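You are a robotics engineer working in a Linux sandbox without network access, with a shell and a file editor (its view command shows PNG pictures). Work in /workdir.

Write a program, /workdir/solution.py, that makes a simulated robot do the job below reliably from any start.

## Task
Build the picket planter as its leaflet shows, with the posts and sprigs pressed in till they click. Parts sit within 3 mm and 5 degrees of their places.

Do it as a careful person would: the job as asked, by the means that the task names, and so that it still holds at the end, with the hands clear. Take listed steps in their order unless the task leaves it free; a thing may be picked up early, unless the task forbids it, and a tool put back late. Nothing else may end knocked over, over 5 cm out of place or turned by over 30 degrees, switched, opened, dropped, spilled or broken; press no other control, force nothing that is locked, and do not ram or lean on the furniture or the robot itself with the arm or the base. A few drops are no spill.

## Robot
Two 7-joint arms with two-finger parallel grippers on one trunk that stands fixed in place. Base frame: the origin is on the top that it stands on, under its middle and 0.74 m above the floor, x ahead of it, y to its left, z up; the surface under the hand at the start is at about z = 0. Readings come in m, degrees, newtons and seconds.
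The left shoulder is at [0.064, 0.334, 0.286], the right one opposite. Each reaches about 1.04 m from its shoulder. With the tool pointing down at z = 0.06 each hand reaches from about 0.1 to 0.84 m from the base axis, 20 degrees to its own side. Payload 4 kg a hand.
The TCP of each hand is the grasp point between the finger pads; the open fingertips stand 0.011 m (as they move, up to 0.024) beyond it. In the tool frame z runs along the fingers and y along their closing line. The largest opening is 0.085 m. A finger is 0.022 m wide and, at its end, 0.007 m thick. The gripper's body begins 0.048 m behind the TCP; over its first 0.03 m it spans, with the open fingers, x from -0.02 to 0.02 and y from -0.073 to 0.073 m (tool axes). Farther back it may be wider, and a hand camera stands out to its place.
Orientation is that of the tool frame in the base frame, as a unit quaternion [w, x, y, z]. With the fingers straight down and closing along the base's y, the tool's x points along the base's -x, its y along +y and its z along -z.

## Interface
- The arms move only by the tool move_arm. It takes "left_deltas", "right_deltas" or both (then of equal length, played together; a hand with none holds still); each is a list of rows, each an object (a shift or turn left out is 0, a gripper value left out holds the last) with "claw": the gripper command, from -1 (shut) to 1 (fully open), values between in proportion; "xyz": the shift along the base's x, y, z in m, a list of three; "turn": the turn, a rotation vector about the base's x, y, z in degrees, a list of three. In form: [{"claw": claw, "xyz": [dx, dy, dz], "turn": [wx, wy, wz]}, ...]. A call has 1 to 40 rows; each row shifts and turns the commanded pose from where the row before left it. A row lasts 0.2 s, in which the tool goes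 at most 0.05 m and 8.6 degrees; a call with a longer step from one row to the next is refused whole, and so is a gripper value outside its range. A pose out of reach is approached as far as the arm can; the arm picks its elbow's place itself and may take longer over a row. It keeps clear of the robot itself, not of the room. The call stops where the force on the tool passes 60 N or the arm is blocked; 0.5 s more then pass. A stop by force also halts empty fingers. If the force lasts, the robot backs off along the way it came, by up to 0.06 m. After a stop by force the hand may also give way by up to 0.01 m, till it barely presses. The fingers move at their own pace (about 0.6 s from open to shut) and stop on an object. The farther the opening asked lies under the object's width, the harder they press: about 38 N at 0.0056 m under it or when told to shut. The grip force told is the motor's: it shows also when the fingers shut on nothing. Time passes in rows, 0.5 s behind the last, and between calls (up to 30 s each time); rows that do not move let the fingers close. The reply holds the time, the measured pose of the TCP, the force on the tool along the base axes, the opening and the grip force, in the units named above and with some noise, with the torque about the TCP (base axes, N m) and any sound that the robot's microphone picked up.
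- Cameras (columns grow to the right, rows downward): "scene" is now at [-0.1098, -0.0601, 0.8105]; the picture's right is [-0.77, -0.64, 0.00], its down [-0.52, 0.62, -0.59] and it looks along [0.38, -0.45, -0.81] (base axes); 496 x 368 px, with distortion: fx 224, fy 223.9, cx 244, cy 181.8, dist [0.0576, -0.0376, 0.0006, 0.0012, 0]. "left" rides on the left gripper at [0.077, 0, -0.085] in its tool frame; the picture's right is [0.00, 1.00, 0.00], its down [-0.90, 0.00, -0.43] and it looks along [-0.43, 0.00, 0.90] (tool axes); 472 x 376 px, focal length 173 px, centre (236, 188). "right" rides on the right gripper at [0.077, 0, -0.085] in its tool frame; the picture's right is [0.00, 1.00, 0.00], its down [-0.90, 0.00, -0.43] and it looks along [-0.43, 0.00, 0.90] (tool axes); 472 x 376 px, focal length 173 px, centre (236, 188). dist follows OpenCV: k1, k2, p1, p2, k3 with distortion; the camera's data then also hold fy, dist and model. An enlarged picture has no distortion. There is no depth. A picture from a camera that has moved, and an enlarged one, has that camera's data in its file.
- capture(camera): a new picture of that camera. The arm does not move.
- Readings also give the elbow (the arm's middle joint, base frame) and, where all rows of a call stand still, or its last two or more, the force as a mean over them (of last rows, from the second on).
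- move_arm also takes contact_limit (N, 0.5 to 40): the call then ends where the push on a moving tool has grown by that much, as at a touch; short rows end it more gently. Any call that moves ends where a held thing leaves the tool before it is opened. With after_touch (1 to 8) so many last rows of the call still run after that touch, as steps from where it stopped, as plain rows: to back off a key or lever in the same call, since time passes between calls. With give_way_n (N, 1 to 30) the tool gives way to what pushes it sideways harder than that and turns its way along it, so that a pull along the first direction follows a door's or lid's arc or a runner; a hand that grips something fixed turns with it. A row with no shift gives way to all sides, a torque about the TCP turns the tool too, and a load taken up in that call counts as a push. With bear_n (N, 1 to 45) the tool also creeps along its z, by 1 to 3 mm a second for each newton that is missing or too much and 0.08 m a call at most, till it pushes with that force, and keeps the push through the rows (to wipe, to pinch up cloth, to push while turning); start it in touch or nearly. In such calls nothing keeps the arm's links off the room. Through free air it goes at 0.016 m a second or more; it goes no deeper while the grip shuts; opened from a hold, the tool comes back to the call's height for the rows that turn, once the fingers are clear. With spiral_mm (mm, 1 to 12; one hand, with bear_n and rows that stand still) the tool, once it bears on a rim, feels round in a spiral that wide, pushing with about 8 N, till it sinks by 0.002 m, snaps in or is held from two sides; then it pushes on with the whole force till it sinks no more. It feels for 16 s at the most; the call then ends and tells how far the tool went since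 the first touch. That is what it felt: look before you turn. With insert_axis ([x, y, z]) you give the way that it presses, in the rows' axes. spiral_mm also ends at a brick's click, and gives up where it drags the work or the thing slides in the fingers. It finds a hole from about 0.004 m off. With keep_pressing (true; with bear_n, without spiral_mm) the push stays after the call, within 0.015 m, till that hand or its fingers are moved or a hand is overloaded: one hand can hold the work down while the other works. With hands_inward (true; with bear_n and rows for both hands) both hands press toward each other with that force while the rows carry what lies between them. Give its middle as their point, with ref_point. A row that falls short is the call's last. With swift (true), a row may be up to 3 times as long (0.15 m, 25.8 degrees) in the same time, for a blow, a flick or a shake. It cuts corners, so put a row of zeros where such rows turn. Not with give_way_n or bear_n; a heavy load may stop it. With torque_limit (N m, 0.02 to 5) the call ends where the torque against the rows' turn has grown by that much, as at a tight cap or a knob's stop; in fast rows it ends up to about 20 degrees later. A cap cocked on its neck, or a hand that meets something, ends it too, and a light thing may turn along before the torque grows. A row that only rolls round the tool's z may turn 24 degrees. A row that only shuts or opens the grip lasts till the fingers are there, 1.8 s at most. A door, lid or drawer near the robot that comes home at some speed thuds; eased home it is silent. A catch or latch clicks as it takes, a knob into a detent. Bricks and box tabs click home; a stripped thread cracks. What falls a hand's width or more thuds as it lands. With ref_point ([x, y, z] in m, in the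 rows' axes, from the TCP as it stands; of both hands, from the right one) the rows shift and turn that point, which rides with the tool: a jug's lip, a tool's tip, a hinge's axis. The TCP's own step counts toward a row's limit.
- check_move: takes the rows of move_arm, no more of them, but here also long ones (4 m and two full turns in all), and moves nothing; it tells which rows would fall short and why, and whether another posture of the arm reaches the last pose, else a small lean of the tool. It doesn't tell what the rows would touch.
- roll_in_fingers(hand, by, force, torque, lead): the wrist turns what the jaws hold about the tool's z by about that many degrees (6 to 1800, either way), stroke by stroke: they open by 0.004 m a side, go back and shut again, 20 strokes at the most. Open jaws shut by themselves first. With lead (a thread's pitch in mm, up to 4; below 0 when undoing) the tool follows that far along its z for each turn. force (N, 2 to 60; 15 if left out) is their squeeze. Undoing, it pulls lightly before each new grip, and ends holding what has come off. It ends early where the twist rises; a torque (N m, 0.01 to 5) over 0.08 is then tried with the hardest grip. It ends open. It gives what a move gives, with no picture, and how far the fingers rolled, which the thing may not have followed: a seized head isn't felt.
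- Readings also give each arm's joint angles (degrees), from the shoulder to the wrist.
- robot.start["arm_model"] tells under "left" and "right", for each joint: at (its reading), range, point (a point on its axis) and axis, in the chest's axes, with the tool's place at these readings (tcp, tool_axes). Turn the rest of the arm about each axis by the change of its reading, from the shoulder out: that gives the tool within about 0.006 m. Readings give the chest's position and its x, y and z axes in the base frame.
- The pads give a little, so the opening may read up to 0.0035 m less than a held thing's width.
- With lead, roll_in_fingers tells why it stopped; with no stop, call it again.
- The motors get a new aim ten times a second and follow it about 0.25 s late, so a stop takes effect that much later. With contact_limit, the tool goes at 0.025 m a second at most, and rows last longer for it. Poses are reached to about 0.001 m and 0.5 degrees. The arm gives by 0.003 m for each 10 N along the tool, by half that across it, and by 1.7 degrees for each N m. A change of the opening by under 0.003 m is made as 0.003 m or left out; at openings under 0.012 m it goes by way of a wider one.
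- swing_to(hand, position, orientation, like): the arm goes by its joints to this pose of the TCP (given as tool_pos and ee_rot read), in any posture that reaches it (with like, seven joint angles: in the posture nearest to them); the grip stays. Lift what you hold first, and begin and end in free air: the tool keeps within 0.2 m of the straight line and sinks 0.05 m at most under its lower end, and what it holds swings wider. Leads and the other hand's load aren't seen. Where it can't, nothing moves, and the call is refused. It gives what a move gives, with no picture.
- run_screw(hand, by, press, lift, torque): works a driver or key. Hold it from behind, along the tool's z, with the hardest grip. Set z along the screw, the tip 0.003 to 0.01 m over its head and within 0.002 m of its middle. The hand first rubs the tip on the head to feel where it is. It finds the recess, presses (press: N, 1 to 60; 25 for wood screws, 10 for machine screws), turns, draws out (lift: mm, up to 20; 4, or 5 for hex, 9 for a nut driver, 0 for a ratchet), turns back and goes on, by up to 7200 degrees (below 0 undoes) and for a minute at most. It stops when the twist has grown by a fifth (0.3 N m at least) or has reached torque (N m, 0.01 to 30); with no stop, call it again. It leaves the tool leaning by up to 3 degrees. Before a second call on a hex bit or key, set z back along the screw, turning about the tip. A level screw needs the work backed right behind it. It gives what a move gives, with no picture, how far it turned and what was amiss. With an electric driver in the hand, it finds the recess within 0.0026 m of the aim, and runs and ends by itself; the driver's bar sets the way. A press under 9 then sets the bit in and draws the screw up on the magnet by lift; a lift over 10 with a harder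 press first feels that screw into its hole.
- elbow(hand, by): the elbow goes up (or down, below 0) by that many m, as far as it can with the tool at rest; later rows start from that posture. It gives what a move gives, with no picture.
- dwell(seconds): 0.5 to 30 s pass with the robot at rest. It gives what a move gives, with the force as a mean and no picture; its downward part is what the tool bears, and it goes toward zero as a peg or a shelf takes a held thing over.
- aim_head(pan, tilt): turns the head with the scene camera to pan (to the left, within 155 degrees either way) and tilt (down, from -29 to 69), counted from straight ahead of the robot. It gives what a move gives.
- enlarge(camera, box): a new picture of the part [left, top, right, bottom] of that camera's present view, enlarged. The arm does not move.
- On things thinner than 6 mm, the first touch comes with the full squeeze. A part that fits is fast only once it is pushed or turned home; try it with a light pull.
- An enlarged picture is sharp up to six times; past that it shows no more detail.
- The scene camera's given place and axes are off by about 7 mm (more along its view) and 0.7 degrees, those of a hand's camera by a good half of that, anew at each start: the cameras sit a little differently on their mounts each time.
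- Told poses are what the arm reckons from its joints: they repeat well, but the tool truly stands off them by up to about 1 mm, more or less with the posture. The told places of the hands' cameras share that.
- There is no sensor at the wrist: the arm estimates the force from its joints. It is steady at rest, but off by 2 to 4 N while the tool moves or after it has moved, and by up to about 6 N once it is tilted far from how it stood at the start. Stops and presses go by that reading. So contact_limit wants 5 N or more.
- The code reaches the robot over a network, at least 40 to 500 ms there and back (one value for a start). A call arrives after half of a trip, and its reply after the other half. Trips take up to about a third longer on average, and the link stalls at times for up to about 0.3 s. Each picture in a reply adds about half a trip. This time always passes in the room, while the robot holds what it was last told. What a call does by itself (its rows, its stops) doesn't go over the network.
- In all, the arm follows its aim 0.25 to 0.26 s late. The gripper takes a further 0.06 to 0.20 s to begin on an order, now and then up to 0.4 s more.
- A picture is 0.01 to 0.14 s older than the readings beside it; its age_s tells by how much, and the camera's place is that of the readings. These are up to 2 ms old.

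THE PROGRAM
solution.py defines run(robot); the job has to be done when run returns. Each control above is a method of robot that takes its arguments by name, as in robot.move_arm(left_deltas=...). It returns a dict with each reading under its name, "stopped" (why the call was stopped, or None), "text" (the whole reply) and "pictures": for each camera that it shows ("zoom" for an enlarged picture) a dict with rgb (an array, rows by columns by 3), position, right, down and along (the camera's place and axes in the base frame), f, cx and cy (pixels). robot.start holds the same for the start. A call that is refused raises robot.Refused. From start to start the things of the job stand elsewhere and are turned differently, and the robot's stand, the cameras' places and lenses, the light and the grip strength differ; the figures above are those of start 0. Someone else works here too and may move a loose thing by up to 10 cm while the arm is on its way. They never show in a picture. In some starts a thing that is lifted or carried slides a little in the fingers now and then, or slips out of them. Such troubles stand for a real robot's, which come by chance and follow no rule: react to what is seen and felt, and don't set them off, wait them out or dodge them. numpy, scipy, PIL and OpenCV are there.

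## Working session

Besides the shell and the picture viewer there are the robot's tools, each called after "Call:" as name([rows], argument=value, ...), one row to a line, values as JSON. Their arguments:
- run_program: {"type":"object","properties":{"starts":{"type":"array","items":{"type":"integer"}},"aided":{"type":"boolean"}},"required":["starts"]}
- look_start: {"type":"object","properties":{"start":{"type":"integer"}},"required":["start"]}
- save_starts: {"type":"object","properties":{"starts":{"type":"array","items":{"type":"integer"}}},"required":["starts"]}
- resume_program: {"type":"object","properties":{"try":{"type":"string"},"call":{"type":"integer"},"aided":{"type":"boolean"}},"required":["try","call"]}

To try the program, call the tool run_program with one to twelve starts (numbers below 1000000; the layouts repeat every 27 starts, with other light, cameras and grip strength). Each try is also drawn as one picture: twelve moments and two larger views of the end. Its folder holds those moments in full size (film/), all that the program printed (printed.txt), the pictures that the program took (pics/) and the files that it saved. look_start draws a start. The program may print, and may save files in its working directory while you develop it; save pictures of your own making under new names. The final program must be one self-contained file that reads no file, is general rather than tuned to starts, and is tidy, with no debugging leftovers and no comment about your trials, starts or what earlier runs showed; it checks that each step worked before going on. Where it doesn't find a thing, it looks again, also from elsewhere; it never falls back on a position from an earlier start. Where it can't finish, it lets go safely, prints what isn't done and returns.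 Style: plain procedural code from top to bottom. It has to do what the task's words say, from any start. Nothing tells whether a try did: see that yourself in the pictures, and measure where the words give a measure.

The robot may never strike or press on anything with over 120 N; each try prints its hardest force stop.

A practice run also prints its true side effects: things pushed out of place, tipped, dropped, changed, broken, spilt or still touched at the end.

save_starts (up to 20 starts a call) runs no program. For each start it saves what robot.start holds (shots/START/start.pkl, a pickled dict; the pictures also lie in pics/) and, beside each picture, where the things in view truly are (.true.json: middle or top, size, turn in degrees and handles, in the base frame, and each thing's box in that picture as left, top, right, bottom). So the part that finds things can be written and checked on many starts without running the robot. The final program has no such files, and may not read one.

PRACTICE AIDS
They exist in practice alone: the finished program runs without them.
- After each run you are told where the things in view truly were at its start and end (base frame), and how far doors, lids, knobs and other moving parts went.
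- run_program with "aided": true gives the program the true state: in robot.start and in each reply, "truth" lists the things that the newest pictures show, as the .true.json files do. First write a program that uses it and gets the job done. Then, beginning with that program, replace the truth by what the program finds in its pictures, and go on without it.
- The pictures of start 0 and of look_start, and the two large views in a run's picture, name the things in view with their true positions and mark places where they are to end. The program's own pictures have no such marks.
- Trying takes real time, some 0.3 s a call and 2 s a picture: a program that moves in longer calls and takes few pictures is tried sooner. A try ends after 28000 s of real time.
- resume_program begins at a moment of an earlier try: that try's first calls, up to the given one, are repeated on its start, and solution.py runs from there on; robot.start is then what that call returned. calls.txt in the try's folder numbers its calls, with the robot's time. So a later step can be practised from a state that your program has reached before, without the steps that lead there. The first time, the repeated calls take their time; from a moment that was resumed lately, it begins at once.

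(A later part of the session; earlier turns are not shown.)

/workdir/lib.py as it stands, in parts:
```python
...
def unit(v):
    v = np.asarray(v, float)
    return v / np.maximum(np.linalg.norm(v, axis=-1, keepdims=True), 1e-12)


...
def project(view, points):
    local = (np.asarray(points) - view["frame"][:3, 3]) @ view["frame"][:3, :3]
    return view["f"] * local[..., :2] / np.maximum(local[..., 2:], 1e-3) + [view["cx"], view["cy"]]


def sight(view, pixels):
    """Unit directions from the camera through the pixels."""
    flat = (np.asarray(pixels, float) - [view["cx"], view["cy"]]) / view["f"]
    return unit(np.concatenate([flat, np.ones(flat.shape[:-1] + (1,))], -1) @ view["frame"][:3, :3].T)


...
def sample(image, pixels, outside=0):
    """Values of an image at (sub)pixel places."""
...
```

```bash
cd /workdir && cat parts/40_cam.py parts/44_fit.py parts/50_room.py
```

```text
# ---------------------------------------------------------------- cameras
# A view is a picture with its camera: "frame" (x right, y down, z along; in the base frame), f, cx, cy and rgb.

PICTURE = np.array([472, 376])
HAND_F = 172.7
CAMERA_MOUNT = pose((0.077, 0, -0.085), turn(Y, -25.5) @ np.column_stack([Y, -X, Z]))


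def camera_frame(job, hand, tool):
    return tool @ CAMERA_MOUNT @ job["mount_error"][hand]


def make_view(job, camera, picture):
    rot = Rotation.from_matrix(np.column_stack([picture["right"], picture["down"], picture["along"]])).as_matrix()
    told = pose(picture["position"], rot)
    rgb, f, cx, cy = picture["rgb"], picture["f"], picture["cx"], picture["cy"]
    if "dist" in picture:
        lens, plain = (np.array([[f, 0, cx], [0, fy, cy], [0, 0, 1]]) for fy in (picture["fy"], f))
        rgb = cv2.undistort(rgb, lens, np.array(picture["dist"]), None, plain)
    return {"camera": camera, "told": told, "frame": told @ job["mount_error"][camera], "rgb": rgb, "f": f, "cx": cx, "cy": cy}


def project(view, points):
    local = (np.asarray(points) - view["frame"][:3, 3]) @ view["frame"][:3, :3]
    return view["f"] * local[..., :2] / np.maximum(local[..., 2:], 1e-3) + [view["cx"], view["cy"]]


def sight(view, pixels):
    """Unit directions from the camera through the pixels."""
    flat = (np.asarray(pixels, float) - [view["cx"], view["cy"]]) / view["f"]
    return unit(np.concatenate([flat, np.ones(flat.shape[:-1] + (1,))], -1) @ view["frame"][:3, :3].T)


def at_height(view, pixels, height):
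    rays, eye = sight(view, pixels), view["frame"][:3, 3]
    return eye + rays * ((height - eye[2]) / np.minimum(rays[..., 2], -1e-3))[..., None]


def enlarged(job, camera, low, high):
    bounds = [int(v) for v in (*np.floor(low), *np.ceil(high))]
    return make_view(job, camera, command(job, "enlarge", camera=camera, box=bounds)["pictures"]["zoom"])


def close_up(job, hand, points, border=0.012):
    """An enlarged picture from a hand's camera that holds these points."""
    wide = {"frame": camera_frame(job, hand, tool_pose(job, hand)), "f": HAND_F, "cx": PICTURE[0] / 2, "cy": PICTURE[1] / 2}
    pixels = np.clip(project(wide, points), 0, PICTURE)
    pad = HAND_F * border / np.linalg.norm(np.mean(points, 0) - wide["frame"][:3, 3])
    size = PICTURE * np.clip(((np.ptp(pixels, axis=0) + 2 * pad) / PICTURE).max(), 1 / 6, 0.99)
    low = np.clip((pixels.min(0) + pixels.max(0) - size) / 2, 0, PICTURE - size)
    return enlarged(job, hand, low, low + size)


def sample(image, pixels, outside=0):
    """Values of an image at (sub)pixel places."""
    flat = np.clip(np.asarray(pixels, np.float32).reshape(-1, 2), -9, 9999)
    grid = np.zeros((len(flat) // 1000 + 1, 1000, 2), np.float32)
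    grid.reshape(-1, 2)[:len(flat)] = flat
    values = cv2.remap(image, grid, None, cv2.INTER_LINEAR, borderValue=(outside,) * 4)
    return values.reshape(-1, *image.shape[2:])[:len(flat)].reshape(*np.shape(pixels)[:-1], *image.shape[2:])


def tints(rgb, blur=0.8):
    """Red over green, green over blue (both as logarithms) and brightness."""
    red, green, blue = np.moveaxis(np.log(cv2.GaussianBlur(rgb.astype(np.float32), (0, 0), blur) + 6), -1, 0)
    return red - green, green - blue, (red + green + blue) / 3


def aiming_tool(job, hand, eye, target, top, row=-16):
    """The tool pose that puts the hand's camera at eye, with the target that many degrees from the picture's middle."""
    camera = pose(eye, axes_along(target - eye, top) @ np.column_stack([Y, -X, Z]) @ turn(X, row))
    return camera @ inverse(camera_frame(job, hand, np.eye(4)))


def in_plain_sight(eye, points, solids):
    """Whether no solid lies between the eye and each of the points."""
    points = np.atleast_2d(points)
    path = eye + np.linspace(0.12, 0.93, 22)[:, None, None] * (points - eye)
    return gaps(np.concatenate([path, np.zeros(path.shape[:-1] + (1,))], -1), solids).min(0) > 0


def outlooks(job, hand, points, distance, unlike=(), slant=0, toward=None):
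    """Postures from which the hand's camera sees the points, best first.

    The view is wanted at about `slant` degrees from the vertical, or else from the direction `toward`,
    and well apart from the views in `unlike`."""
    arm, target = job["arms"][hand], np.mean(points, 0)
    blinds = other_arm(job, hand) + column(arm) + POLE
    solids = obstacles(job) + other_arm(job, hand)
    hand_balls = np.vstack([WRIST_BALLS, carried_balls(job, hand)])
    choices = []
    for tilt, around in [(0, 0)] + [(t, a + t) for t in (13, 26, 39, 52) for a in range(0, 360, 45 if t < 20 else 30)]:
        way = turn(Z, around) @ turn(Y, tilt) @ Z
        if any(angle_between(way, view["frame"][:3, 3] - target) < 22 for view in unlike):
            continue
        amiss = abs(tilt - slant) if toward is None else angle_between(way, toward)
        for stretch in (1, 1.25, 1.6):
            eye = target + stretch * distance * way
            hidden = 1 - in_plain_sight(eye, points, blinds).mean()
            for top in range(0, 360, 45):
                choices.append((amiss / 45 + 0.8 * (stretch - 1) + 4 * hidden, eye, turn(Z, top) @ X))
    tools = np.array([aiming_tool(job, hand, eye, target, top) for _, eye, top in choices])
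    costs = np.array([cost for cost, _, _ in choices])
    now = tool_pose(job, hand)
    costs += np.degrees(Rotation.from_matrix(tools[:, :3, :3] @ now[:3, :3].T).magnitude()) / 600
    for view in unlike:
        if view["camera"] == hand:
            costs += job["twist_wish"] * np.maximum(0, tools[:, :3, 1] @ view["frame"][:3, 0]) ** 2
    clear = gaps(place_balls(tools, hand_balls), solids + column(arm)).min(1) > 0.02
    found = []
    for k in np.flatnonzero(clear)[np.argsort(costs[clear])]:
        if len(found) >= 4 and costs[k] - 0.9 > sorted(cost for cost, _ in found)[0] or len(found) >= 25:
            break
        joints, merit = ranked_postures(job, hand, [tools[k]], solids)
        for q, worth in zip(joints[:2], merit):
            links = arm_solids(arm, q, np.empty((0, 4)))[2:4]
            hidden = 1 - in_plain_sight(choices[k][1], points, links).mean()
            found.append((costs[k] - worth + 4 * hidden + np.abs(q - joint_angles(job, hand)).sum() / 1500, q))
    return sorted(found, key=lambda choice: choice[0])


def look_at(job, hand, points, distance, **wishes):
    """Brings a hand's camera to where it sees the points, and takes an enlarged picture of them."""
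    swing(job, hand, [joints for _, joints in outlooks(job, hand, points, distance, **wishes)[:5]])
    return close_up(job, hand, points)


def patch(centre, radius, height=0.0):
    """Points that outline a round patch, for aiming a camera."""
    ring = [np.add(centre, radius * turn(Z, a) @ X) for a in range(0, 360, 45)]
    return np.array(ring + [np.add(centre, height * Z), np.subtract(centre, height * Z)])


# ---------------------------------------------------------------- fitting shapes to pictures
# A shape has convex "pieces" (plane equations), sharp "edges" (points with their directions) and "turned" profiles.

DIRECTIONS = 8


def planes_of(corners):
    equations = ConvexHull(corners).equations
    return equations[np.unique(equations.round(6), axis=0, return_index=True)[1]]


def corners_of(low, high):
    return np.array(list(itertools.product(*zip(low, high))))


def line_points(start, end, spacing=0.001):
    count = max(1, int(np.linalg.norm(np.subtract(end, start)) / spacing))
    shares = (np.arange(count)[:, None] + 0.5) / count
    return np.hstack([start + shares * np.subtract(end, start), np.tile(unit(np.subtract(end, start)), (count, 1))])


def circle_points(centre, radius, count=24):
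    angles = np.arange(count) * 2 * np.pi / count
    out = np.column_stack([np.cos(angles), np.sin(angles), 0 * angles])
    return np.hstack([centre + radius * out, np.cross(Z, out)])


def depth_in(points, pieces):
    """How deep the points lie in the nearest piece; below zero outside all of them."""
    return np.max([-(points @ planes[:, :3].T + planes[:, 3]).max(-1) for planes in pieces], 0)


def faceted_shape(corner_sets, marks=()):
    """A shape made of convex pieces, with the creases of their union and any further marks as its edges."""
    pieces, edges = [planes_of(corners) for corners in corner_sets], []
    for corners, planes in zip(corner_sets, pieces):
        on_plane = np.abs(corners @ planes[:, :3].T + planes[:, 3]) < 1e-6
        for a, b in itertools.combinations(range(len(corners)), 2):
            if (on_plane[a] & on_plane[b]).sum() >= 2:
                edges.append(line_points(corners[a], corners[b]))
    edges = np.vstack(edges)
    across = unit(np.cross(edges[:, 3:], [0.31, 0.53, 0.79]))
    angles = np.arange(16)[:, None, None] * np.pi / 8
    around = edges[:, :3] + 2e-4 * (np.cos(angles) * across + np.sin(angles) * np.cross(edges[:, 3:], across))
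    filled = (depth_in(around, pieces) > -1e-7).sum(0)
    return {"pieces": pieces, "edges": np.vstack([edges[(filled != 8) & (filled < 16)], *marks]), "turned": []}


def limb_points(profile, eye):
    """Where a turned surface (rows of radius and height) ends against its background, as seen from the eye."""
    angles = np.arange(72)[:, None] * np.pi / 36
    slope = unit(np.gradient(profile, axis=0))
    flat = np.ones_like(angles)
    points = np.stack([profile[:, 0] * np.cos(angles), profile[:, 0] * np.sin(angles), profile[:, 1] * flat], -1)
    normals = np.stack([slope[:, 1] * np.cos(angles), slope[:, 1] * np.sin(angles), -slope[:, 0] * flat], -1)
    skin = np.concatenate([points, normals, ((points - eye) * normals).sum(-1, keepdims=True)], -1)
    limbs = []
    for a, b in ((skin, np.roll(skin, 1, 0)), (skin[:, 1:], skin[:, :-1])):
        crossing = a[..., 6] * b[..., 6] < 0
        a, b = a[crossing], b[crossing]
        limbs.append(a + (b - a) * (a[:, 6] / (a[:, 6] - b[:, 6]))[:, None])
    limbs = np.vstack(limbs)
    return np.hstack([limbs[:, :3], unit(np.cross(limbs[:, 3:6], limbs[:, :3] - eye))])


def hidden_by(points, eye, pieces):
    """Whether any of the convex pieces lies between the points and the eye."""
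    hidden = np.zeros(len(points), bool)
    for planes in pieces:
        height, rate = points @ planes[:, :3].T + planes[:, 3] + 1e-4, (eye - points) @ planes[:, :3].T
        crossing = -height / np.where(np.abs(rate) < 1e-12, 1e-12, rate)
        enter, leave = np.where(rate < 0, crossing, 0).max(1), np.where(rate >= 0, crossing, 1).min(1)
        hidden |= np.maximum(enter, 0) < np.minimum(leave, 1)
    return hidden


def placed_pieces(frame, pieces):
    return [planes @ inverse(frame) for planes in pieces]


def in_picture(view, pixels, border=3):
    return ((pixels > border) & (pixels < np.array(view["rgb"].shape[1::-1]) - 1 - border)).all(-1)


def visible_edges(shape, frame, view, hiders=(), spacing=4):
    """The shape's edge points (in its own frame) that the view shows, thinned out evenly."""
    eye = carry(inverse(frame), view["frame"][:3, 3])
    edges = np.vstack([shape["edges"]] + [limb_points(profile, eye) for profile in shape["turned"]])
    edges = edges[np.abs((unit(edges[:, :3] - eye) * edges[:, 3:]).sum(1)) < 0.985]
    edges = edges[in_picture(view, project(view, carry(frame, edges[:, :3])))]
    edges = edges[~hidden_by(edges[:, :3], eye, shape["pieces"])]
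    edges = edges[~hidden_by(carry(frame, edges[:, :3]), view["frame"][:3, 3], list(hiders) + view.get("hiders", []))]
    pixels, normals = edge_pixels(view, frame, edges)
    cells = np.column_stack([pixels // spacing, direction_bins(normals) // 2])
    return edges[np.unique(cells, axis=0, return_index=True)[1]]


def edge_pixels(view, frames, edges):
    """Pixel places and normals of edge points, for one frame or a stack of them."""
    seen = inverse(view["frame"]) @ frames
    rot = np.swapaxes(seen[..., :3, :3], -1, -2)
    points, ways = edges[:, :3] @ rot + seen[..., None, :3, 3], edges[:, 3:] @ rot
    flat = points[..., :2] / np.maximum(points[..., 2:], 1e-3)
    along = unit(ways[..., :2] - flat * ways[..., 2:])
    return view["f"] * flat + [view["cx"], view["cy"]], along[..., ::-1] * [1, -1]


def direction_bins(normals):
    return np.round(np.arctan2(normals[..., 1], normals[..., 0]) * DIRECTIONS / np.pi).astype(int) % DIRECTIONS


def find_edges(view):
    """Adds to a view its colour slopes and, for each direction, the distance to the nearest edge that runs so."""
    if "slopes" in view:
        return
    image = cv2.GaussianBlur(np.sqrt(view["rgb"].astype(np.float32) + 8) * 20, (0, 0), 1.0)
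    gx, gy = cv2.Sobel(image, -1, 1, 0, scale=1 / 8), cv2.Sobel(image, -1, 0, 1, scale=1 / 8)
    tensor = cv2.GaussianBlur(np.dstack([(gx * gx).mean(2), (gx * gy).mean(2), (gy * gy).mean(2)]), (0, 0), 0.6)
    xx, xy, yy = np.moveaxis(tensor, -1, 0)
    strength, angle = np.sqrt(np.hypot(xx - yy, 2 * xy)), 0.5 * np.arctan2(2 * xy, xx - yy)
    pixels = np.dstack(np.meshgrid(np.arange(image.shape[1]), np.arange(image.shape[0])))
    normals = np.dstack([np.cos(angle), np.sin(angle)])
    view["faint"] = max(1.6, 3.0 * float(np.median(strength)))
    crest = strength > np.maximum(np.maximum(sample(strength, pixels + normals), sample(strength, pixels - normals)), view["faint"])
    view["slopes"], view["edge_distance"] = (gx, gy), np.stack([
        cv2.distanceTransform(np.uint8(~(crest & (np.abs(np.sin(angle - k * np.pi / DIRECTIONS)) < 0.3))), cv2.DIST_L2, 3)
        for k in range(DIRECTIONS)])


def edge_scores(view, frames, edges, slack):
    """For each frame, how many of the edge points lie within about `slack` (m) of a like edge in the picture."""
    pixels, normals = edge_pixels(view, frames, edges)
    inside = in_picture(view, pixels, 0)
    columns, rows = np.moveaxis(np.where(inside[..., None], pixels + 0.5, 0).astype(int), -1, 0)
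    distance = view["edge_distance"][direction_bins(normals), rows, columns]
    depth = np.linalg.norm(carry(frames[0], edges[:, :3].mean(0)) - view["frame"][:3, 3])
    return np.where(inside, np.exp(-0.5 * (distance / max(0.9, slack * view["f"] / depth)) ** 2), 0.2).sum(-1)


def match_edges(view, frame, edges, reach):
    """Looks across each edge for its like in the picture: gives the pixels, the normals and which were found."""
    pixels, normals = edge_pixels(view, frame, edges)
    steps = np.arange(-np.ceil(reach) - 1, np.ceil(reach) + 2)
    spots = pixels[:, None, None] + steps[:, None, None] * normals[:, None, None] \
        + np.array([-1.5, 0, 1.5])[:, None] * (normals[:, ::-1] * [1, -1])[:, None, None]
    gx, gy = (sample(slope, spots).mean(2) for slope in view["slopes"])
    across = np.sqrt(((gx * normals[:, :1, None] + gy * normals[:, 1:, None]) ** 2).mean(-1))
    total = np.sqrt((gx ** 2 + gy ** 2).mean(-1))
    before, here, after = across[:, :-2], across[:, 1:-1], across[:, 2:]
    crest = (here > before) & (here >= after) & (here > 0.8 * view["faint"]) & (here > 0.88 * total[:, 1:-1])
    offsets = steps[1:-1] + 0.5 * (before - after) / np.minimum(before + after - 2 * here, -1e-6)
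    worth = crest * np.sqrt(np.minimum(here, 12)) * np.exp(-(np.where(crest, offsets, 0) / reach) ** 2)
    best = np.arange(len(edges)), worth.argmax(1)
    found = worth[best] > 0
    return pixels + np.where(found, offsets[best], 0)[:, None] * normals, normals, found


def varied(basis, frame, steps):
    """The frame, moved by rows of shifts (m) and turns (rad) in the basis's axes."""
    moves = np.tile(np.eye(4), (len(steps), 1, 1))
    moves[:, :3, 3], moves[:, :3, :3] = steps[:, :3], Rotation.from_rotvec(steps[:, 3:]).as_matrix()
    return basis @ moves @ inverse(basis) @ frame


def polish(shape, frame, views, spread, basis, step, hiders):
    """Pulls the shape's edges onto the pictures' edges; gives the step from the frame and the share of edges that fit."""
    for reach in (4, 3, 2, 1.5, 1.5):
        frames = varied(basis, frame, step + np.vstack([np.zeros(6), 1e-5 * np.eye(6)]))
        if reach in (4, 2):
            edge_sets = [visible_edges(shape, frames[0], view, hiders) for view in views]
        rows, misses, total = [np.empty((0, 6))], [np.empty(0)], sum(len(edges) for edges in edge_sets)
        for view, edges in zip(views, edge_sets):
            if len(edges):
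                targets, normals, found = match_edges(view, frames[0], edges, reach)
                miss = ((edge_pixels(view, frames, edges)[0] - targets) * normals).sum(-1)[:, found]
                rows.append((miss[1:] - miss[0]).T / 1e-5)
                misses.append(miss[0])
        rows, misses = np.vstack(rows) * spread, np.concatenate(misses)
        change = np.zeros(6)
        for _ in range(4):
            weighted = rows.T * (0.15 / (1 + ((misses + rows @ change) / (0.3 * reach)) ** 2))
            change = -np.linalg.solve(weighted @ rows + np.eye(6), weighted @ misses + step / spread)
        step = step + change * spread
    return step, (np.abs(misses + rows @ change) < 1.0).sum() / max(total, 30)


def fit_shape(shape, frame, views, spread, basis=None, hiders=(), tries=1500):
    """The pose near `frame` at which the shape best fits the views, and the share of its edges that fit there.

    `spread` bounds the search: three shifts (mm) and three turns (degrees) in the basis, by default the frame itself."""
    basis = frame if basis is None else basis
    spread = np.maximum(np.multiply(spread, [1e-3] * 3 + [np.pi / 180] * 3), 1e-6)
    rng = np.random.default_rng(1)
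    for view in views:
        find_edges(view)
    seen = [(view, visible_edges(shape, frame, view, hiders, 7)) for view in views]
    seen = [(view, edges[rng.permutation(len(edges))[:160]]) for view, edges in seen if len(edges)]
    if not seen:
        return frame, 0.0
    lever = np.linalg.norm(carry(inverse(basis) @ frame, seen[0][1][:, :3]), axis=1).mean()
    scale = spread * [1, 1, 1, lever, lever, lever]
    slack = max(scale.max() / 6, 0.0006)
    steps = np.vstack([np.zeros(6), rng.uniform(-1, 1, (tries, 6)) * spread])
    for shrink, kept in ((1, 40), (0.6, 20), (0.35, 10), (0.2, 4)):
        frames = varied(basis, frame, steps)
        order = np.argsort(-sum(edge_scores(view, frames, edges, slack * shrink) for view, edges in seen))
        best = []
        for k in order[:30 * kept]:
            if len(best) < kept and all(np.abs((steps[k] - other) / spread * scale).max() > max(slack * shrink, 0.001) for other in best):
                best.append(steps[k])
        jitter = np.minimum(slack * shrink / scale, 0.4) * spread
        steps = np.vstack([best, np.repeat(best, 700 // len(best), 0) + rng.normal(size=(700 // len(best) * len(best), 6)) * jitter])
        steps = np.clip(steps, -1.2 * spread, 1.2 * spread)
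    step, share = max((polish(shape, frame, views, spread, basis, step, hiders) for step in best), key=lambda fit: fit[1])
    return varied(basis, frame, step[None])[0], share


# ---------------------------------------------------------------- the room

POLE = [rod((0.0, 0, 0.06), (-0.14, 0, 0.78), 0.028), rod((-0.125, -0.02, 0.81), (-0.125, -0.02, 0.81), 0.11),
        slab((-0.08, -0.03, 0), (0.088, 0.03, 0.068)), rod((0, 0, 0), (0, 0, 0.01), 0.048)]
PARKED = {"left": np.array([0.0, -28, 0, 75, 0, 85, 100]), "right": np.array([0.0, -28, 0, 75, 0, 85, -100])}


def table_grid(xs, ys, height=0.0):
    return np.stack([*np.meshgrid(xs, ys, indexing="ij"), np.full((len(xs), len(ys)), height)], -1)


def is_wood(rgb):
    red, green, _ = tints(rgb)
    return (red > 0.11) & (red < 0.6) & (green > 0.17) & (red + green > 0.38)


def table_edge(view):
    """The y of the table's right edge, beside which the wall stands."""
    xs, ys = np.arange(-0.1, 0.72, 0.005), np.arange(0.0, -1.3, -0.005)
    wood = ndimage.binary_opening(is_wood(sample(view["rgb"], project(view, table_grid(xs, ys)))), np.ones((3, 3)))
    columns = np.flatnonzero(wood.sum(0) > 8)
    return ys[columns.max()] if len(columns) > 30 else None


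def park(job, hand):
    if np.abs(joint_angles(job, hand) - PARKED[hand])[:6].max() > 5:
        swing(job, hand, [np.append(PARKED[hand][:6], np.clip(joint_angles(job, hand)[6], -150, 150))])
```

```bash
cd /workdir && cat exp/base.py exp/e4.py exp/e5.py shapes_p.py sheet.py
```

```text
import pickle
def obstacles(job):
    return job['solids']
def new_job(robot):
    st=robot.start
    job={'robot':robot,'readings':{k:v for k,v in st.items() if k.startswith(HANDS)},'held':{h:None for h in HANDS},
         'rng':np.random.default_rng(0),'mount_error':{c:np.eye(4) for c in ('left','right','scene')}}
    job['arms']={h:read_arm(st['arm_model'][h],np.array([0,0,0.2858])) for h in HANDS}
    job['aim']={h:tool_pose(job,h) for h in HANDS}
    job['twist_wish']=0
    job['edge']=table_edge(make_view(job,'scene',st['pictures']['scene']))
    job['solids']=[slab((-1,-2,-1),(2,2,0.0)),slab((-0.1,-2,0),(2,2,0.2)),box(pose((0.605,0,0.143),turn(Y,20)),(0.005,2,0.16)),slab((0.73,-2,0),(2,2,2)),slab((-2,-3,-1),(2,job['edge']-0.03,2))]+POLE
    return job
def aim_camera(eye,target,x_hint,row=-15):
    """Tool pose whose camera is at eye and sees target that many degrees off its middle row."""
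    along=unit(np.subtract(target,eye))
    R=axes_along(along,x_hint)   # x = toward picture top
    cam=pose(eye,R@np.column_stack([Y,-X,Z])@turn(X,row))
    return cam@inverse(CAMERA_MOUNT)
def state(job,h):
    r=job['readings']; return '%s %s %s op %.4f gf %.0f F %s'%(h,r[h+'_tool_pos'],r[h+'_joint angles'],r[h+'_opening'],r[h+'_grasp_force'],r[h+'_contact_force'])

import time
def run(robot):
    job=new_job(robot); D={'truth':robot.start['truth'],'edge':job['edge'],'survey':[],'left':[],'right':[]}
    e=job['edge']
    park(job,'left')
    for c in [(0.43,e+0.5),(0.43,e+0.17),(0.12,e+0.15),(0.12,e+0.5)]:
        t=time.process_time()
        h='right'
        P=patch([*c,0.02],0.2)
        o=outlooks(job,h,P,0.42); print('outlook',round(o[0][0],2),round(time.process_time()-t,2))
        swing(job,h,[q for _,q in o[:5]]); print(state(job,h))
        D['survey'].append(close_up(job,h,patch([*c,0.02],0.24)))
    base=[t for t in robot.start['truth'] if t['name']=='planter base'][0]
    job['twist_wish']=0.5
    job['solids'][1]=slab((-0.1,-2,0),(2,2,0.12))
    for t in robot.start['truth']:
        if 'sprig' in t['name'] and t['tilt']<10: job['solids'].append(rod([*t['centre'][:2],0],[*t['centre'][:2],0.19],0.03))
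    for h in ('right','left'):
        park(job,OTHER[h])
        for k in range(4):
            t=time.process_time()
            D[h].append(look_at(job,h,patch([*base['centre'][:2],0.04],0.105),0.27,unlike=D[h],slant=15))
            print(state(job,h),round(time.process_time()-t,2))
    pickle.dump(D,open('views.pkl','wb'))

import time
def run(robot):
    job=new_job(robot); D={'truth':robot.start['truth'],'edge':job['edge'],'base':[],'post':[],'panel':[],'sprig':[],'blossom':[],'tall':[],'holder':[]}
    job['solids'][1]=slab((-0.1,-2,0),(2,2,0.11))
    park(job,'left'); h='right'
    job['twist_wish']=0.5
    for k in range(5):
        D['base'].append(look_at(job,h,patch([0.22,-0.368,0.04],0.105),0.25,unlike=D['base'],slant=20))
    D['base'].append(close_up(job,h,patch([0.291,-0.437,0.02],0.02)))
    job['twist_wish']=0
    for k,t in enumerate([(0,0,1),(0.3,0.8,1),(1,0.1,0.9)]):
        D['post'].append(look_at(job,h,np.array([[0.124,-0.095,0.02],[0.124,-0.095,0.11]]),0.2,toward=unit(t)))
        D['post'].append(close_up(job,h,patch([0.124,-0.095,0.105],0.01)))
    for k,t in enumerate([(0,0,1),(1,0,0.7),(0.6,0.6,1)]):
        D['panel'].append(look_at(job,h,np.array([[0.327,-0.165+y,z] for y in (-.067,.067) for z in (0,.1)]),0.2,toward=unit(t)))
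        D['panel'].append(close_up(job,h,patch([0.329,-0.105,0.07],0.02)))
    for key,c in (('sprig',[0.458,-0.57,0.025]),('blossom',[0.035,-0.521,0.018]),('tall',[0.426,-0.255,0.017])):
        for k in range(2):
            D[key].append(look_at(job,h,patch(c,0.08),0.22,unlike=D[key],slant=0 if k==0 else 40))
    D['holder'].append(look_at(job,h,patch([0.265,-0.56,0.028],0.15),0.3))
    pickle.dump(D,open('views.pkl','wb'))
from lib import *
def base_shape(p):
    H=[np.array([0,0,p['top']])]+[turn(Z,a)@[p['ring'],0,p['top']] for a in range(0,360,60)]
    marks=[circle_points(h,p['hr']) for h in H]
    c,s=p['corner'],p['sock']
    for k in range(4):
        sq=[turn(Z,90*k)@[c+a*s,c+b*s,p['plate']] for a,b in((-1,-1),(1,-1),(1,1),(-1,1))]
        marks+=[line_points(sq[i],sq[(i+1)%4]) for i in range(4)]
    return faceted_shape([corners_of((-.084,-.084,0),(.084,.084,p['plate'])),corners_of((-p['foam'],-p['foam'],p['plate']),(p['foam'],p['foam'],p['top']))],marks)
def post_shape(p):
    c=p['core']
    pcs=[np.vstack([corners_of((-c,-c,0),(c,c,p['coretop'])),[[0,0,p['apex']]]])]
    o=p['outer']
    rib=np.vstack([corners_of((p['inner'],p['inner'],0),(o,o,p['ribcut'])),corners_of((p['inner2'],p['inner2'],p['ribtop']),(o,o,p['ribtop']))[::2]])
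    pcs+=[rib@turn(Z,90*k).T for k in range(4)]
    return faceted_shape(pcs)
def panel_shape(p):
    pcs=[]
    for lo,hi in((p['r0'],p['r1']),(p['r2'],p['r3'])):
        pcs.append(corners_of((-p['rl'],-p['rt'],lo),(p['rl'],p['rt'],hi)))
        pcs.append(corners_of((-p['tl'],-p['tt'],lo),(p['tl'],p['tt'],hi)))
    for x in(-p['px'],0,p['px']):
        pcs.append(np.vstack([corners_of((x-p['pw'],-p['pt'],0),(x+p['pw'],p['pt'],p['ps'])),[[x,-p['pt'],p['pa']],[x,p['pt'],p['pa']]]]))
    return faceted_shape(pcs)
def draw(view,items,scale=2,gamma=0.8):
    im=cv2.resize(view['rgb'][:,:,::-1],None,fx=scale,fy=scale,interpolation=cv2.INTER_CUBIC)
    im=(255*(im/255.)**gamma).astype('u1')
    for it in items:
        shape,frame=it[:2]
        e=visible_edges(shape,frame,view,it[2] if len(it)>2 else ())
        for p in project(view,carry(frame,e[:,:3])):
            cv2.circle(im,tuple(int(round(x)) for x in (p+0.5)*scale-0.5),1,(0,0,255),-1)
    return im
def fit_params(maker,p,keys,frame,views,free,mount=False,hiders=(),reaches=(8,6,4,3,2,2,1.5,1.5),skip=None):
    """joint refinement of shape parameters, pose and (optionally) the camera mount, by matched-edge least squares"""
    p=dict(p); E=np.eye(4)
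    for v in views: find_edges(v); v['f0']=v['frame'].copy()
    for reach in reaches:
        sh=maker(p); sv=[maker(dict(p,**{k:p[k]+1e-6})) for k in keys]
        J=[];r=[]
        for v in views:
            e=visible_edges(sh,frame,v,hiders)
            t,n,f=match_edges(v,frame,e,reach); e,t,n=e[f],t[f],n[f]
            def miss(vv,fr,ee): return ((edge_pixels(vv,fr,ee)[0]-t)*n).sum(-1)
            m=miss(v,frame,e); cols=[]
            from scipy.spatial import cKDTree
            for s2 in sv:
                idx=cKDTree(s2['edges']*[1,1,1,.01,.01,.01]).query(e*[1,1,1,.01,.01,.01])[1]
                d=(miss(v,frame,s2['edges'][idx])-m)/1e-6
                cols.append(np.where(np.abs(d)<2e4,d,0))
            for i in free: cols.append((miss(v,nudged(frame,np.eye(6)[i]*1e-6),e)-m)/1e-6)
            if mount:
                for i in range(6): cols.append((miss(dict(v,frame=nudged(v['frame'],np.eye(6)[i]*1e-6)),frame,e)-m)/1e-6)
            J.append(np.array(cols).T); r.append(m)
        J=np.vstack(J); r=np.concatenate(r); x=np.zeros(J.shape[1])
        for _ in range(5):
            w=1/(1+((r+J@x)/(0.3*reach))**2)
            x=-np.linalg.solve(J.T*w@J+np.eye(len(x))*1e4,J.T*w@r)
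        for i,k in enumerate(keys): p[k]+=x[i]
        st=np.zeros(6); st[free]=x[len(keys):len(keys)+len(free)]; frame=nudged(frame,st)
        if mount:
            E=nudged(E,x[-6:])
            for v in views: v['frame']=v['f0']@E
    print({k:round(1000*p[k],2) for k in p},'n',len(r),'med',np.median(np.abs(r+J@x)).round(2),'pose',(frame[:3,3]*1000).round(1),Rotation.from_matrix(frame[:3,:3]).as_euler('ZYX',degrees=True).round(2))
    if mount: print('mount',(E[:3,3]*1000).round(2),Rotation.from_matrix(E[:3,:3]).as_rotvec(degrees=True).round(2))
    return p,frame,E
import cv2,numpy as np,sys
def sheet(files,out,cols=3,scale=1.0,label=True):
    ims=[]
    for x in files:
        im=cv2.imread(x) if isinstance(x,str) else x
        im=cv2.resize(im,(int(472*scale),int(376*scale)),interpolation=cv2.INTER_CUBIC if scale>=1 else cv2.INTER_AREA)
        if label and isinstance(x,str): cv2.putText(im,x.split('/')[-1][:-4],(3,14),0,0.45,(255,255,0),1)
        ims.append(im)
    while len(ims)%cols: ims.append(np.zeros_like(ims[0]))
    cv2.imwrite(out,np.vstack([np.hstack(ims[i:i+cols]) for i in range(0,len(ims),cols)]))
if __name__=='__main__':
    sheet(sys.argv[4:],sys.argv[1],int(sys.argv[2]),float(sys.argv[3]))
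```

```bash
cd /workdir && ls v runs/012_start0 runs/012_start0/pics shots/0 shots/0/pics && cat lay.py t_shape.py && cat shots/0/pics/*scene.true.json | head -120
```

```text
runs/012_start0:
calls.txt
film
film.png
pics
printed.txt
solution.py
views.pkl

runs/012_start0/pics:
000_left.json
000_left.png
000_right.json
000_right.png
000_scene.json
000_scene.png
004_zoom.json
004_zoom.png
006_zoom.json
006_zoom.png
009_zoom.json
009_zoom.png
011_zoom.json
011_zoom.png
014_zoom.json
014_zoom.png
015_zoom.json
015_zoom.png
017_zoom.json
017_zoom.png
018_zoom.json
018_zoom.png
022_zoom.json
022_zoom.png
023_zoom.json
023_zoom.png
026_zoom.json
026_zoom.png
027_zoom.json
027_zoom.png
029_zoom.json
029_zoom.png
030_zoom.json
030_zoom.png
033_zoom.json
033_zoom.png
034_zoom.json
034_zoom.png
036_zoom.json
036_zoom.png
037_zoom.json
037_zoom.png
040_zoom.json
040_zoom.png
044_zoom.json
044_zoom.png
046_zoom.json
046_zoom.png
049_zoom.json
049_zoom.png
051_zoom.json
051_zoom.png
054_zoom.json
054_zoom.png
057_zoom.json
057_zoom.png

shots/0:
pics
start.pkl

shots/0/pics:
000_left.json
000_left.png
000_left.true.json
000_right.json
000_right.png
000_right.true.json
000_scene.json
000_scene.png
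000_scene.true.json

v:
E0.pkl
a.png
b.png
m0.png
m1.png
m2.png
import json,pickle,glob
for s in range(27):
    th={}
    for c in ['scene','right','left']:
        for t in json.load(open(f'shots/{s}/pics/000_{c}.true.json'))['things']:
            th[(t['name'],tuple(t['centre']))]=t
    d=pickle.load(open(f'shots/{s}/start.pkl','rb'))
    print('==',s,d['left_tool_pos'],d['right_tool_pos'],d['text'].split('\n')[-1], len(th))
    for (n,c),t in th.items():
        if n in('fence panel','corner post') : 
            continue
        print('   ',n,c,t['yaw'],t['tilt'],t['size'])
    for n in('fence panel','corner post'):
        print('   ',n,[(c[:2]) for (m,c),t in th.items() if m==n],[t['yaw'] for (m,c),t in th.items() if m==n])
from shapes_p import *
import pickle,time
np.set_printoptions(precision=2,suppress=True,linewidth=150)
D=pickle.load(open('runs/012_start0/views.pkl','rb')); D0=pickle.load(open('runs/011_start0/views.pkl','rb'))
E0=nudged(np.eye(4),np.r_[0.001,0.002,0.001,np.radians([-0.47,0.41,-0.67])])
V=D['base']+D0['right']+[D0['survey'][3]]
for v in V: v['frame']=v['told']@E0
p=dict(top=.052,ring=.0535,hr=.0048,corner=.071,sock=.005,plate=.02,foam=.062)
F=pose([.22,-.3688,0],turn(Z,-87.8))
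p,F,E=fit_params(base_shape,p,['ring','hr','corner','sock','plate','foam','top'],F,V,[0,1,2,5],True)
E=E0@E; print(E[:3,3]*1000,Rotation.from_matrix(E[:3,:3]).as_rotvec(degrees=True))
pickle.dump(E,open('v/E0.pkl','wb'))
ims=[draw(V[i],[(base_shape(p),F)],1.4) for i in (0,2,4)]
for k in('post','panel'):
    for v in D[k]: v['frame']=v['told']@E
p=dict(core=.0043,coretop=.084,apex=.089,outer=.009,inner=.0032,inner2=.0054,ribcut=.081,ribtop=.086)
G,s=fit_shape(post_shape(p),pose([.124,-.095,.02],turn(Z,-92)),D['post'],[3,3,3,0,0,2]); print(s)
p,G,_=fit_params(post_shape,p,[k for k in p if k!='outer'],G,D['post'],[0,1,2,3,4,5],reaches=(10,8,6,4,3,2,2,2))
ims+=[draw(D['post'][i],[(post_shape(p),G)],1.4) for i in (0,2,4)]
p=dict(r0=.012,r1=.026,r2=.056,r3=.07,rl=.061,rt=.004,tl=.0665,tt=.0025,px=.04,pw=.014,pt=.0025,ps=.086,pa=.098)
G,s=fit_shape(panel_shape(p),pose([.327,-.165,.004],turn(Z,-92)),D['panel'],[2,2,0,1,0,2]); print(s)
p,G,_=fit_params(panel_shape,p,[k for k in p],G,D['panel'],[0,1,3,5],reaches=(12,10,8,6,4,3,2,2,2))
ims+=[draw(D['panel'][i],[(panel_shape(p),G)],1.4) for i in (2,3,4)]
cv2.imwrite('v/a.png',np.vstack([np.hstack(ims[i:i+3]) for i in (0,3,6)]))
{"time_s": 0.0, "things": [{"name": "planter base", "centre": [0.22, -0.368, 0.026], "size": [0.168, 0.168, 0.052], "yaw": -88.0, "tilt": 0, "foot_top_z": [0.0, 0.052], "box": [202, 181, 245, 234]}, {"name": "fence panel", "centre": [0.177, -0.16, 0.053], "size": [0.133, 0.008, 0.098], "yaw": -92.0, "tilt": 0, "foot_top_z": [0.004, 0.102], "box": [182, 232, 215, 267]}, {"name": "fence panel", "centre": [0.227, -0.162, 0.053], "size": [0.133, 0.008, 0.098], "yaw": -92.0, "tilt": 0, "foot_top_z": [0.004, 0.102], "box": [172, 222, 206, 258]}, {"name": "fence panel", "centre": [0.277, -0.163, 0.053], "size": [0.133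, 0.008, 0.098], "yaw": -92.0, "tilt": 0, "foot_top_z": [0.004, 0.102], "box": [163, 214, 197, 248]}, {"name": "fence panel", "centre": [0.327, -0.165, 0.053], "size": [0.133, 0.008, 0.098], "yaw": -92.0, "tilt": 0, "foot_top_z": [0.004, 0.102], "box": [154, 206, 189, 239]}, {"name": "corner post", "centre": [0.124, -0.095, 0.058], "size": [0.018, 0.018, 0.103], "yaw": -92.0, "tilt": 0, "foot_top_z": [0.006, 0.109], "box": [188, 266, 201, 281]}, {"name": "corner post", "centre": [0.122, -0.137, 0.058], "size": [0.018, 0.018, 0.103], "yaw": -92.0, "tilt": 0, "foot_top_z": [0.006, 0.109], "box": [199, 256, 211, 271]}, {"name": "corner post", "centre": [0.121, -0.179, 0.058], "size": [0.018, 0.018, 0.103], "yaw": -92.0, "tilt": 0, "foot_top_z": [0.006, 0.109], "box": [209, 245, 219, 261]}, {"name": "corner post", "centre": [0.12, -0.221, 0.058], "size": [0.018, 0.018, 0.103], "yaw": -92.0, "tilt": 0, "foot_top_z": [0.006, 0.109], "box": [219, 236, 228, 251]}, {"name": "tall mandarin sprig", "centre": [0.426, -0.255, 0.017], "size": [0.052, 0.052, 0.197], "yaw": 169.0, "tilt": 82, "foot_top_z": [-0.031, 0.066], "box": [150, 189, 199, 207]}, {"name": "blossom sprig", "centre": [0.24, -0.643, 0.018], "size": [0.052, 0.052, 0.165], "yaw": 85.0, "tilt": 82, "foot_top_z": [-0.029, 0.065], "box": [266, 155, 279, 173]}, {"name": "blossom sprig", "centre": [0.035, -0.521, 0.018], "size": [0.052, 0.052, 0.165], "yaw": -148.0, "tilt": 82, "foot_top_z": [-0.029, 0.065], "box": [284, 190, 297, 225]}, {"name": "short mandarin sprig", "centre": [0.373, -0.368, 0.025], "size": [0.052, 0.052, 0.159], "yaw": -14.0, "tilt": 91, "foot_top_z": [-0.01, 0.061], "box": [188, 172, 221, 194]}, {"name": "short mandarin sprig", "centre": [0.374, -0.663, 0.025], "size": [0.052, 0.052, 0.159], "yaw": 57.0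, "tilt": 91, "foot_top_z": [-0.01, 0.061]}, {"name": "short mandarin sprig", "centre": [0.458, -0.57, 0.025], "size": [0.052, 0.052, 0.159], "yaw": -17.0, "tilt": 91, "foot_top_z": [-0.01, 0.061]}, {"name": "short mandarin sprig", "centre": [0.465, -0.361, 0.025], "size": [0.052, 0.052, 0.159], "yaw": -48.0, "tilt": 91, "foot_top_z": [-0.01, 0.061], "box": [170, 167, 208, 179]}]}
```

View /workdir/start0/pics/000_scene.png

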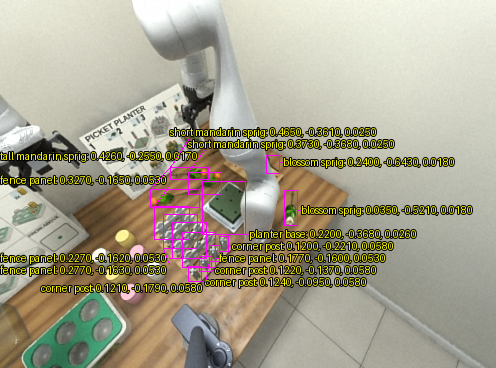

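```bash
cd /workdir && P=runs/012_start0/pics; python3 sheet.py v/a.png 3 1.4 $P/040_zoom.png $P/044_zoom.png $P/046_zoom.png $P/049_zoom.png $P/051_zoom.png $P/054_zoom.png $P/057_zoom.png $P/004_zoom.png $P/022_zoom.png
```

```text
(no output)
```

View /workdir/v/a.png

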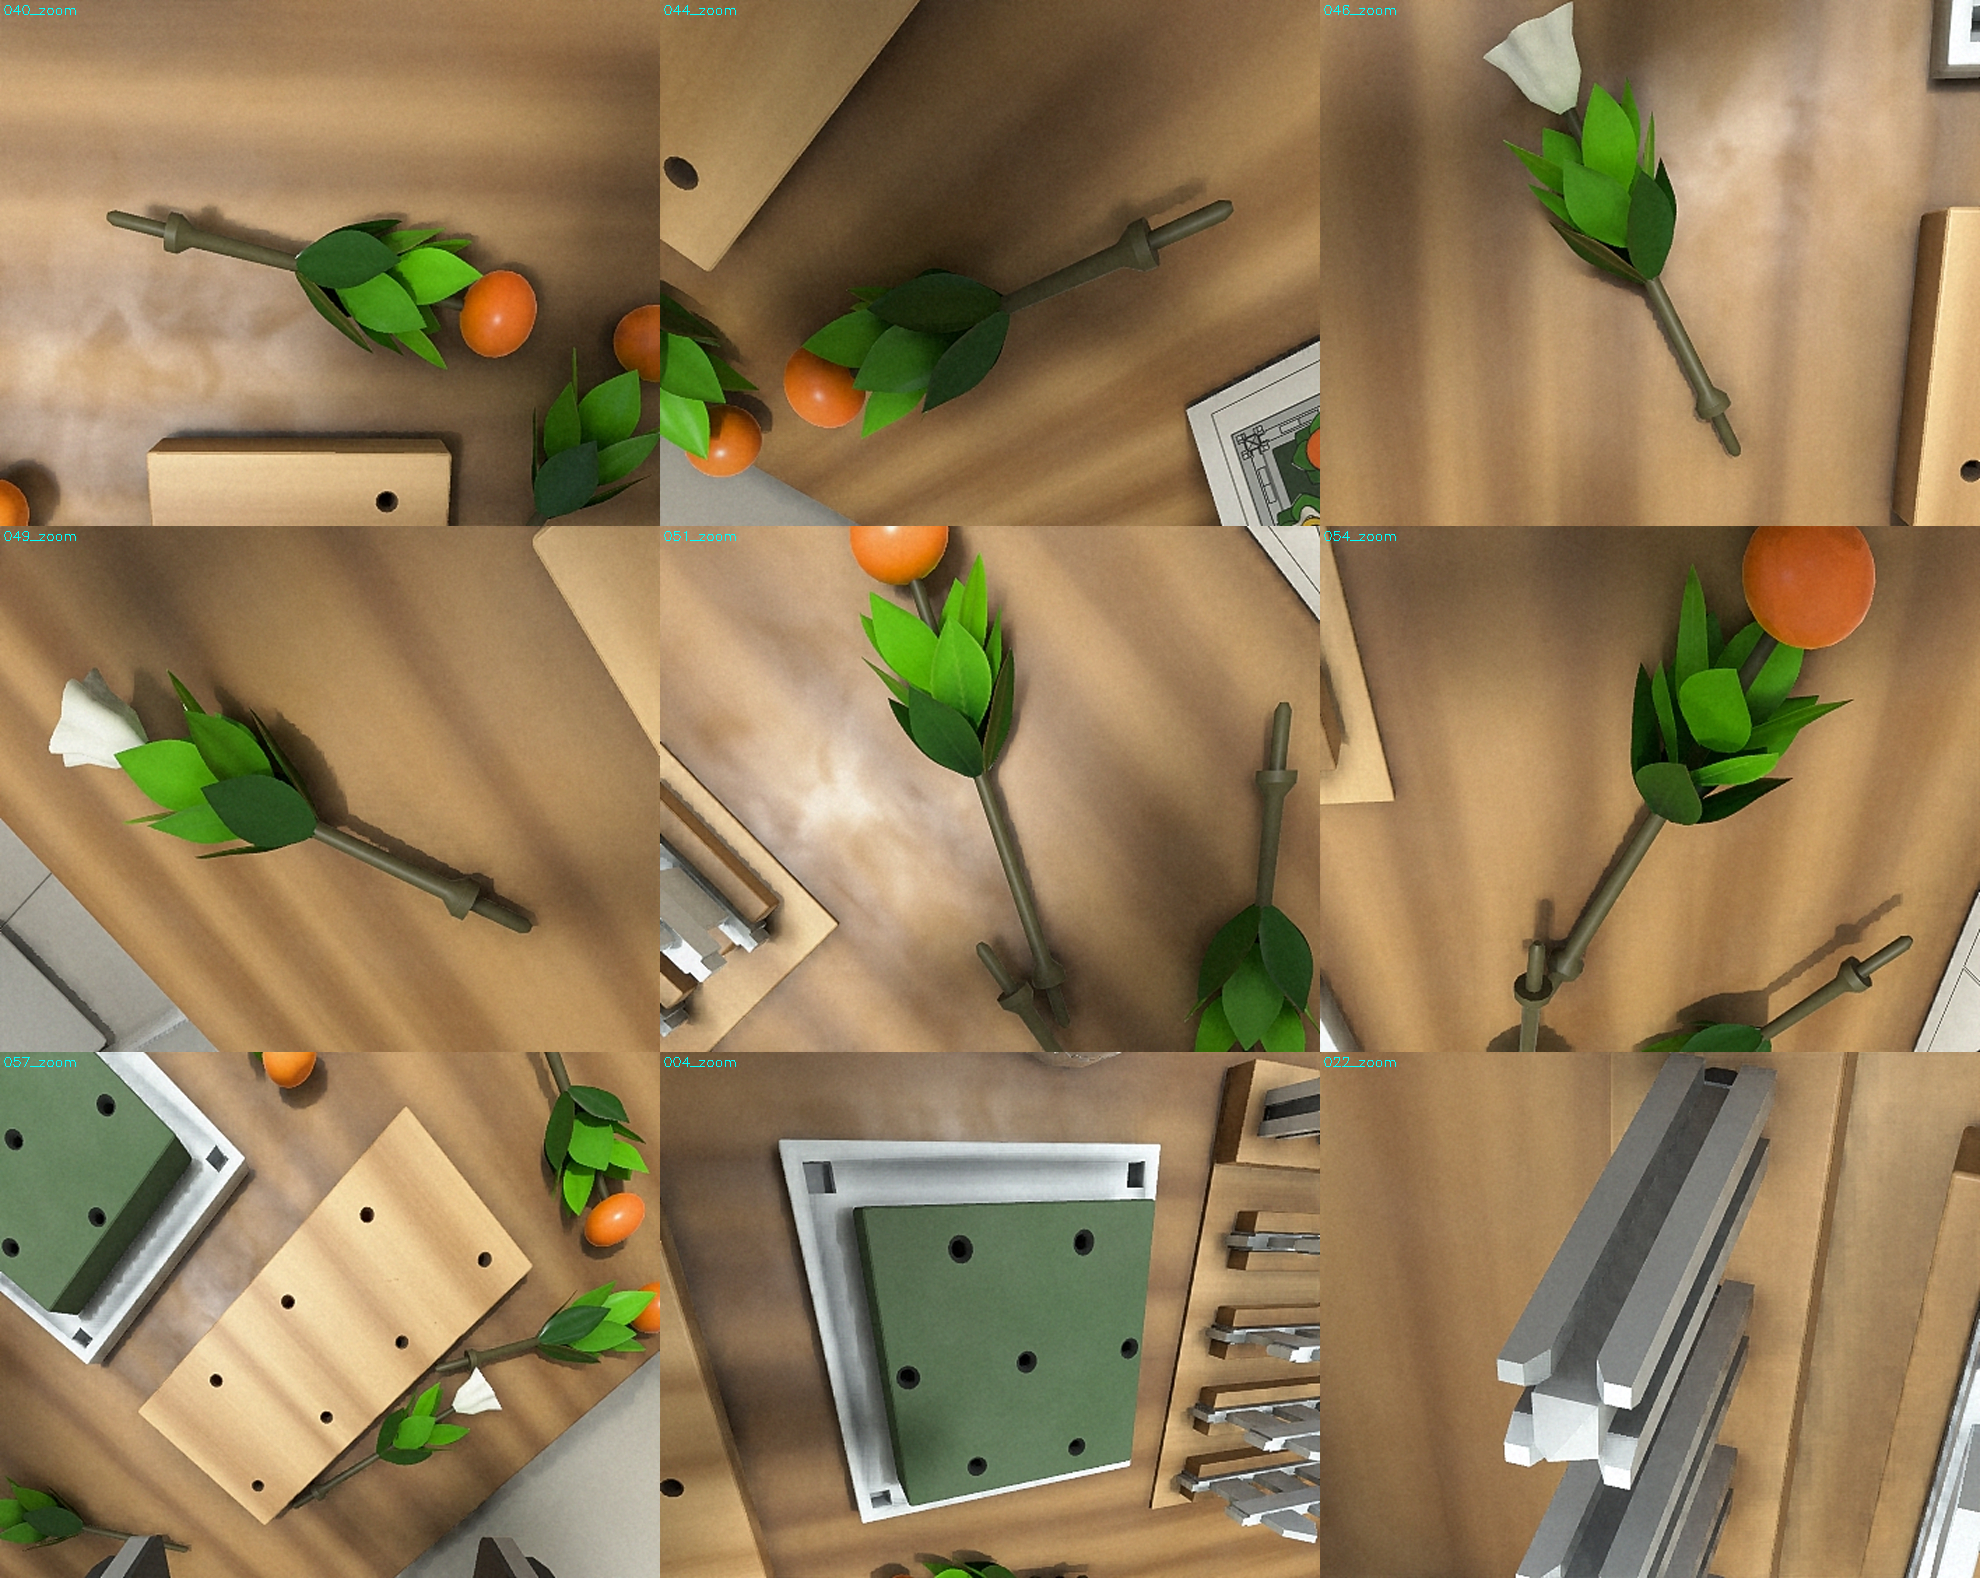

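```bash
cd /workdir && cat > t_sprig.py <<'EOF'
from lib import *
import pickle
np.set_printoptions(precision=1,suppress=True,linewidth=150)
D=pickle.load(open('runs/012_start0/views.pkl','rb')); E=pickle.load(open('v/E0.pkl','rb'))
def tri(views,pix):
    A=np.zeros((3,3));b=np.zeros(3)
    for v,p in zip(views,pix):
        d=sight(v,p); M=np.eye(3)-np.outer(d,d); A+=M; b+=M@v['frame'][:3,3]
    return np.linalg.solve(A,b)
for k in('sprig','blossom','tall'):
    for v in D[k]: v['frame']=v['told']@E
def px(x,y): return np.array([(x%660+.5)/1.4-.5,(y%526+.5)/1.4-.5])
pts={'sprig':[[px(108,216),px(1232,206)],[px(498,313),px(824,386)]],
     'blossom':[[px(1737,454),px(530,928)],[px(1567,107),px(145,735)]],
     'tall':[[px(1044,973),px(1568,966)],[px(899,537),px(1808,583)]]}
rows=[]
for k in pts:
    a,b=[tri(D[k],p) for p in pts[k]]
    print(k,a*1000,b*1000,np.linalg.norm(a-b)*1000,[ (project(v,a)-p).round(1) for v,p in zip(D[k],pts[k][0])])
    ax=unit(b-a)
    if k=='tall': a=a-ax*0.022
    for v in D[k]:
        side=unit(np.cross(ax,v['frame'][:3,3]-a))
        s=np.arange(-0.01,0.205,0.000125); t=np.arange(-0.018,0.018,0.000125)
        im=sample(v['rgb'],project(v,a+s[None,:,None]*ax+t[:,None,None]*side))[:,:,::-1].copy()
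        for m in range(-10,205,5):
            x=int((m+10)*8); cv2.line(im,(x,0),(x,25 if m%10==0 else 12),(255,255,0),1)
            if m%10==0: cv2.putText(im,str(m),(x+2,36),0,0.45,(255,255,0),1)
        rows.append(im)
cv2.imwrite('v/a.png',np.vstack(rows))
EOF
python3 t_sprig.py
```

```text
sprig [ 475.9 -492.5   27.7] [ 442.1 -635.2   24.6] 146.59659597039786 [array([-0.2, -0.1]), array([-0.3, -0. ])]
blossom [  71.7 -594.1    6.8] [   7.4 -467.1   21.7] 143.09153277193434 [array([0., 0.]), array([-0., -0.])]
tall [ 394.7 -318.9   12.2] [ 461.5 -179.1   30.1] 155.99782946983746 [array([ 0.5, -0.6]), array([-0.8,  0.2])]
```

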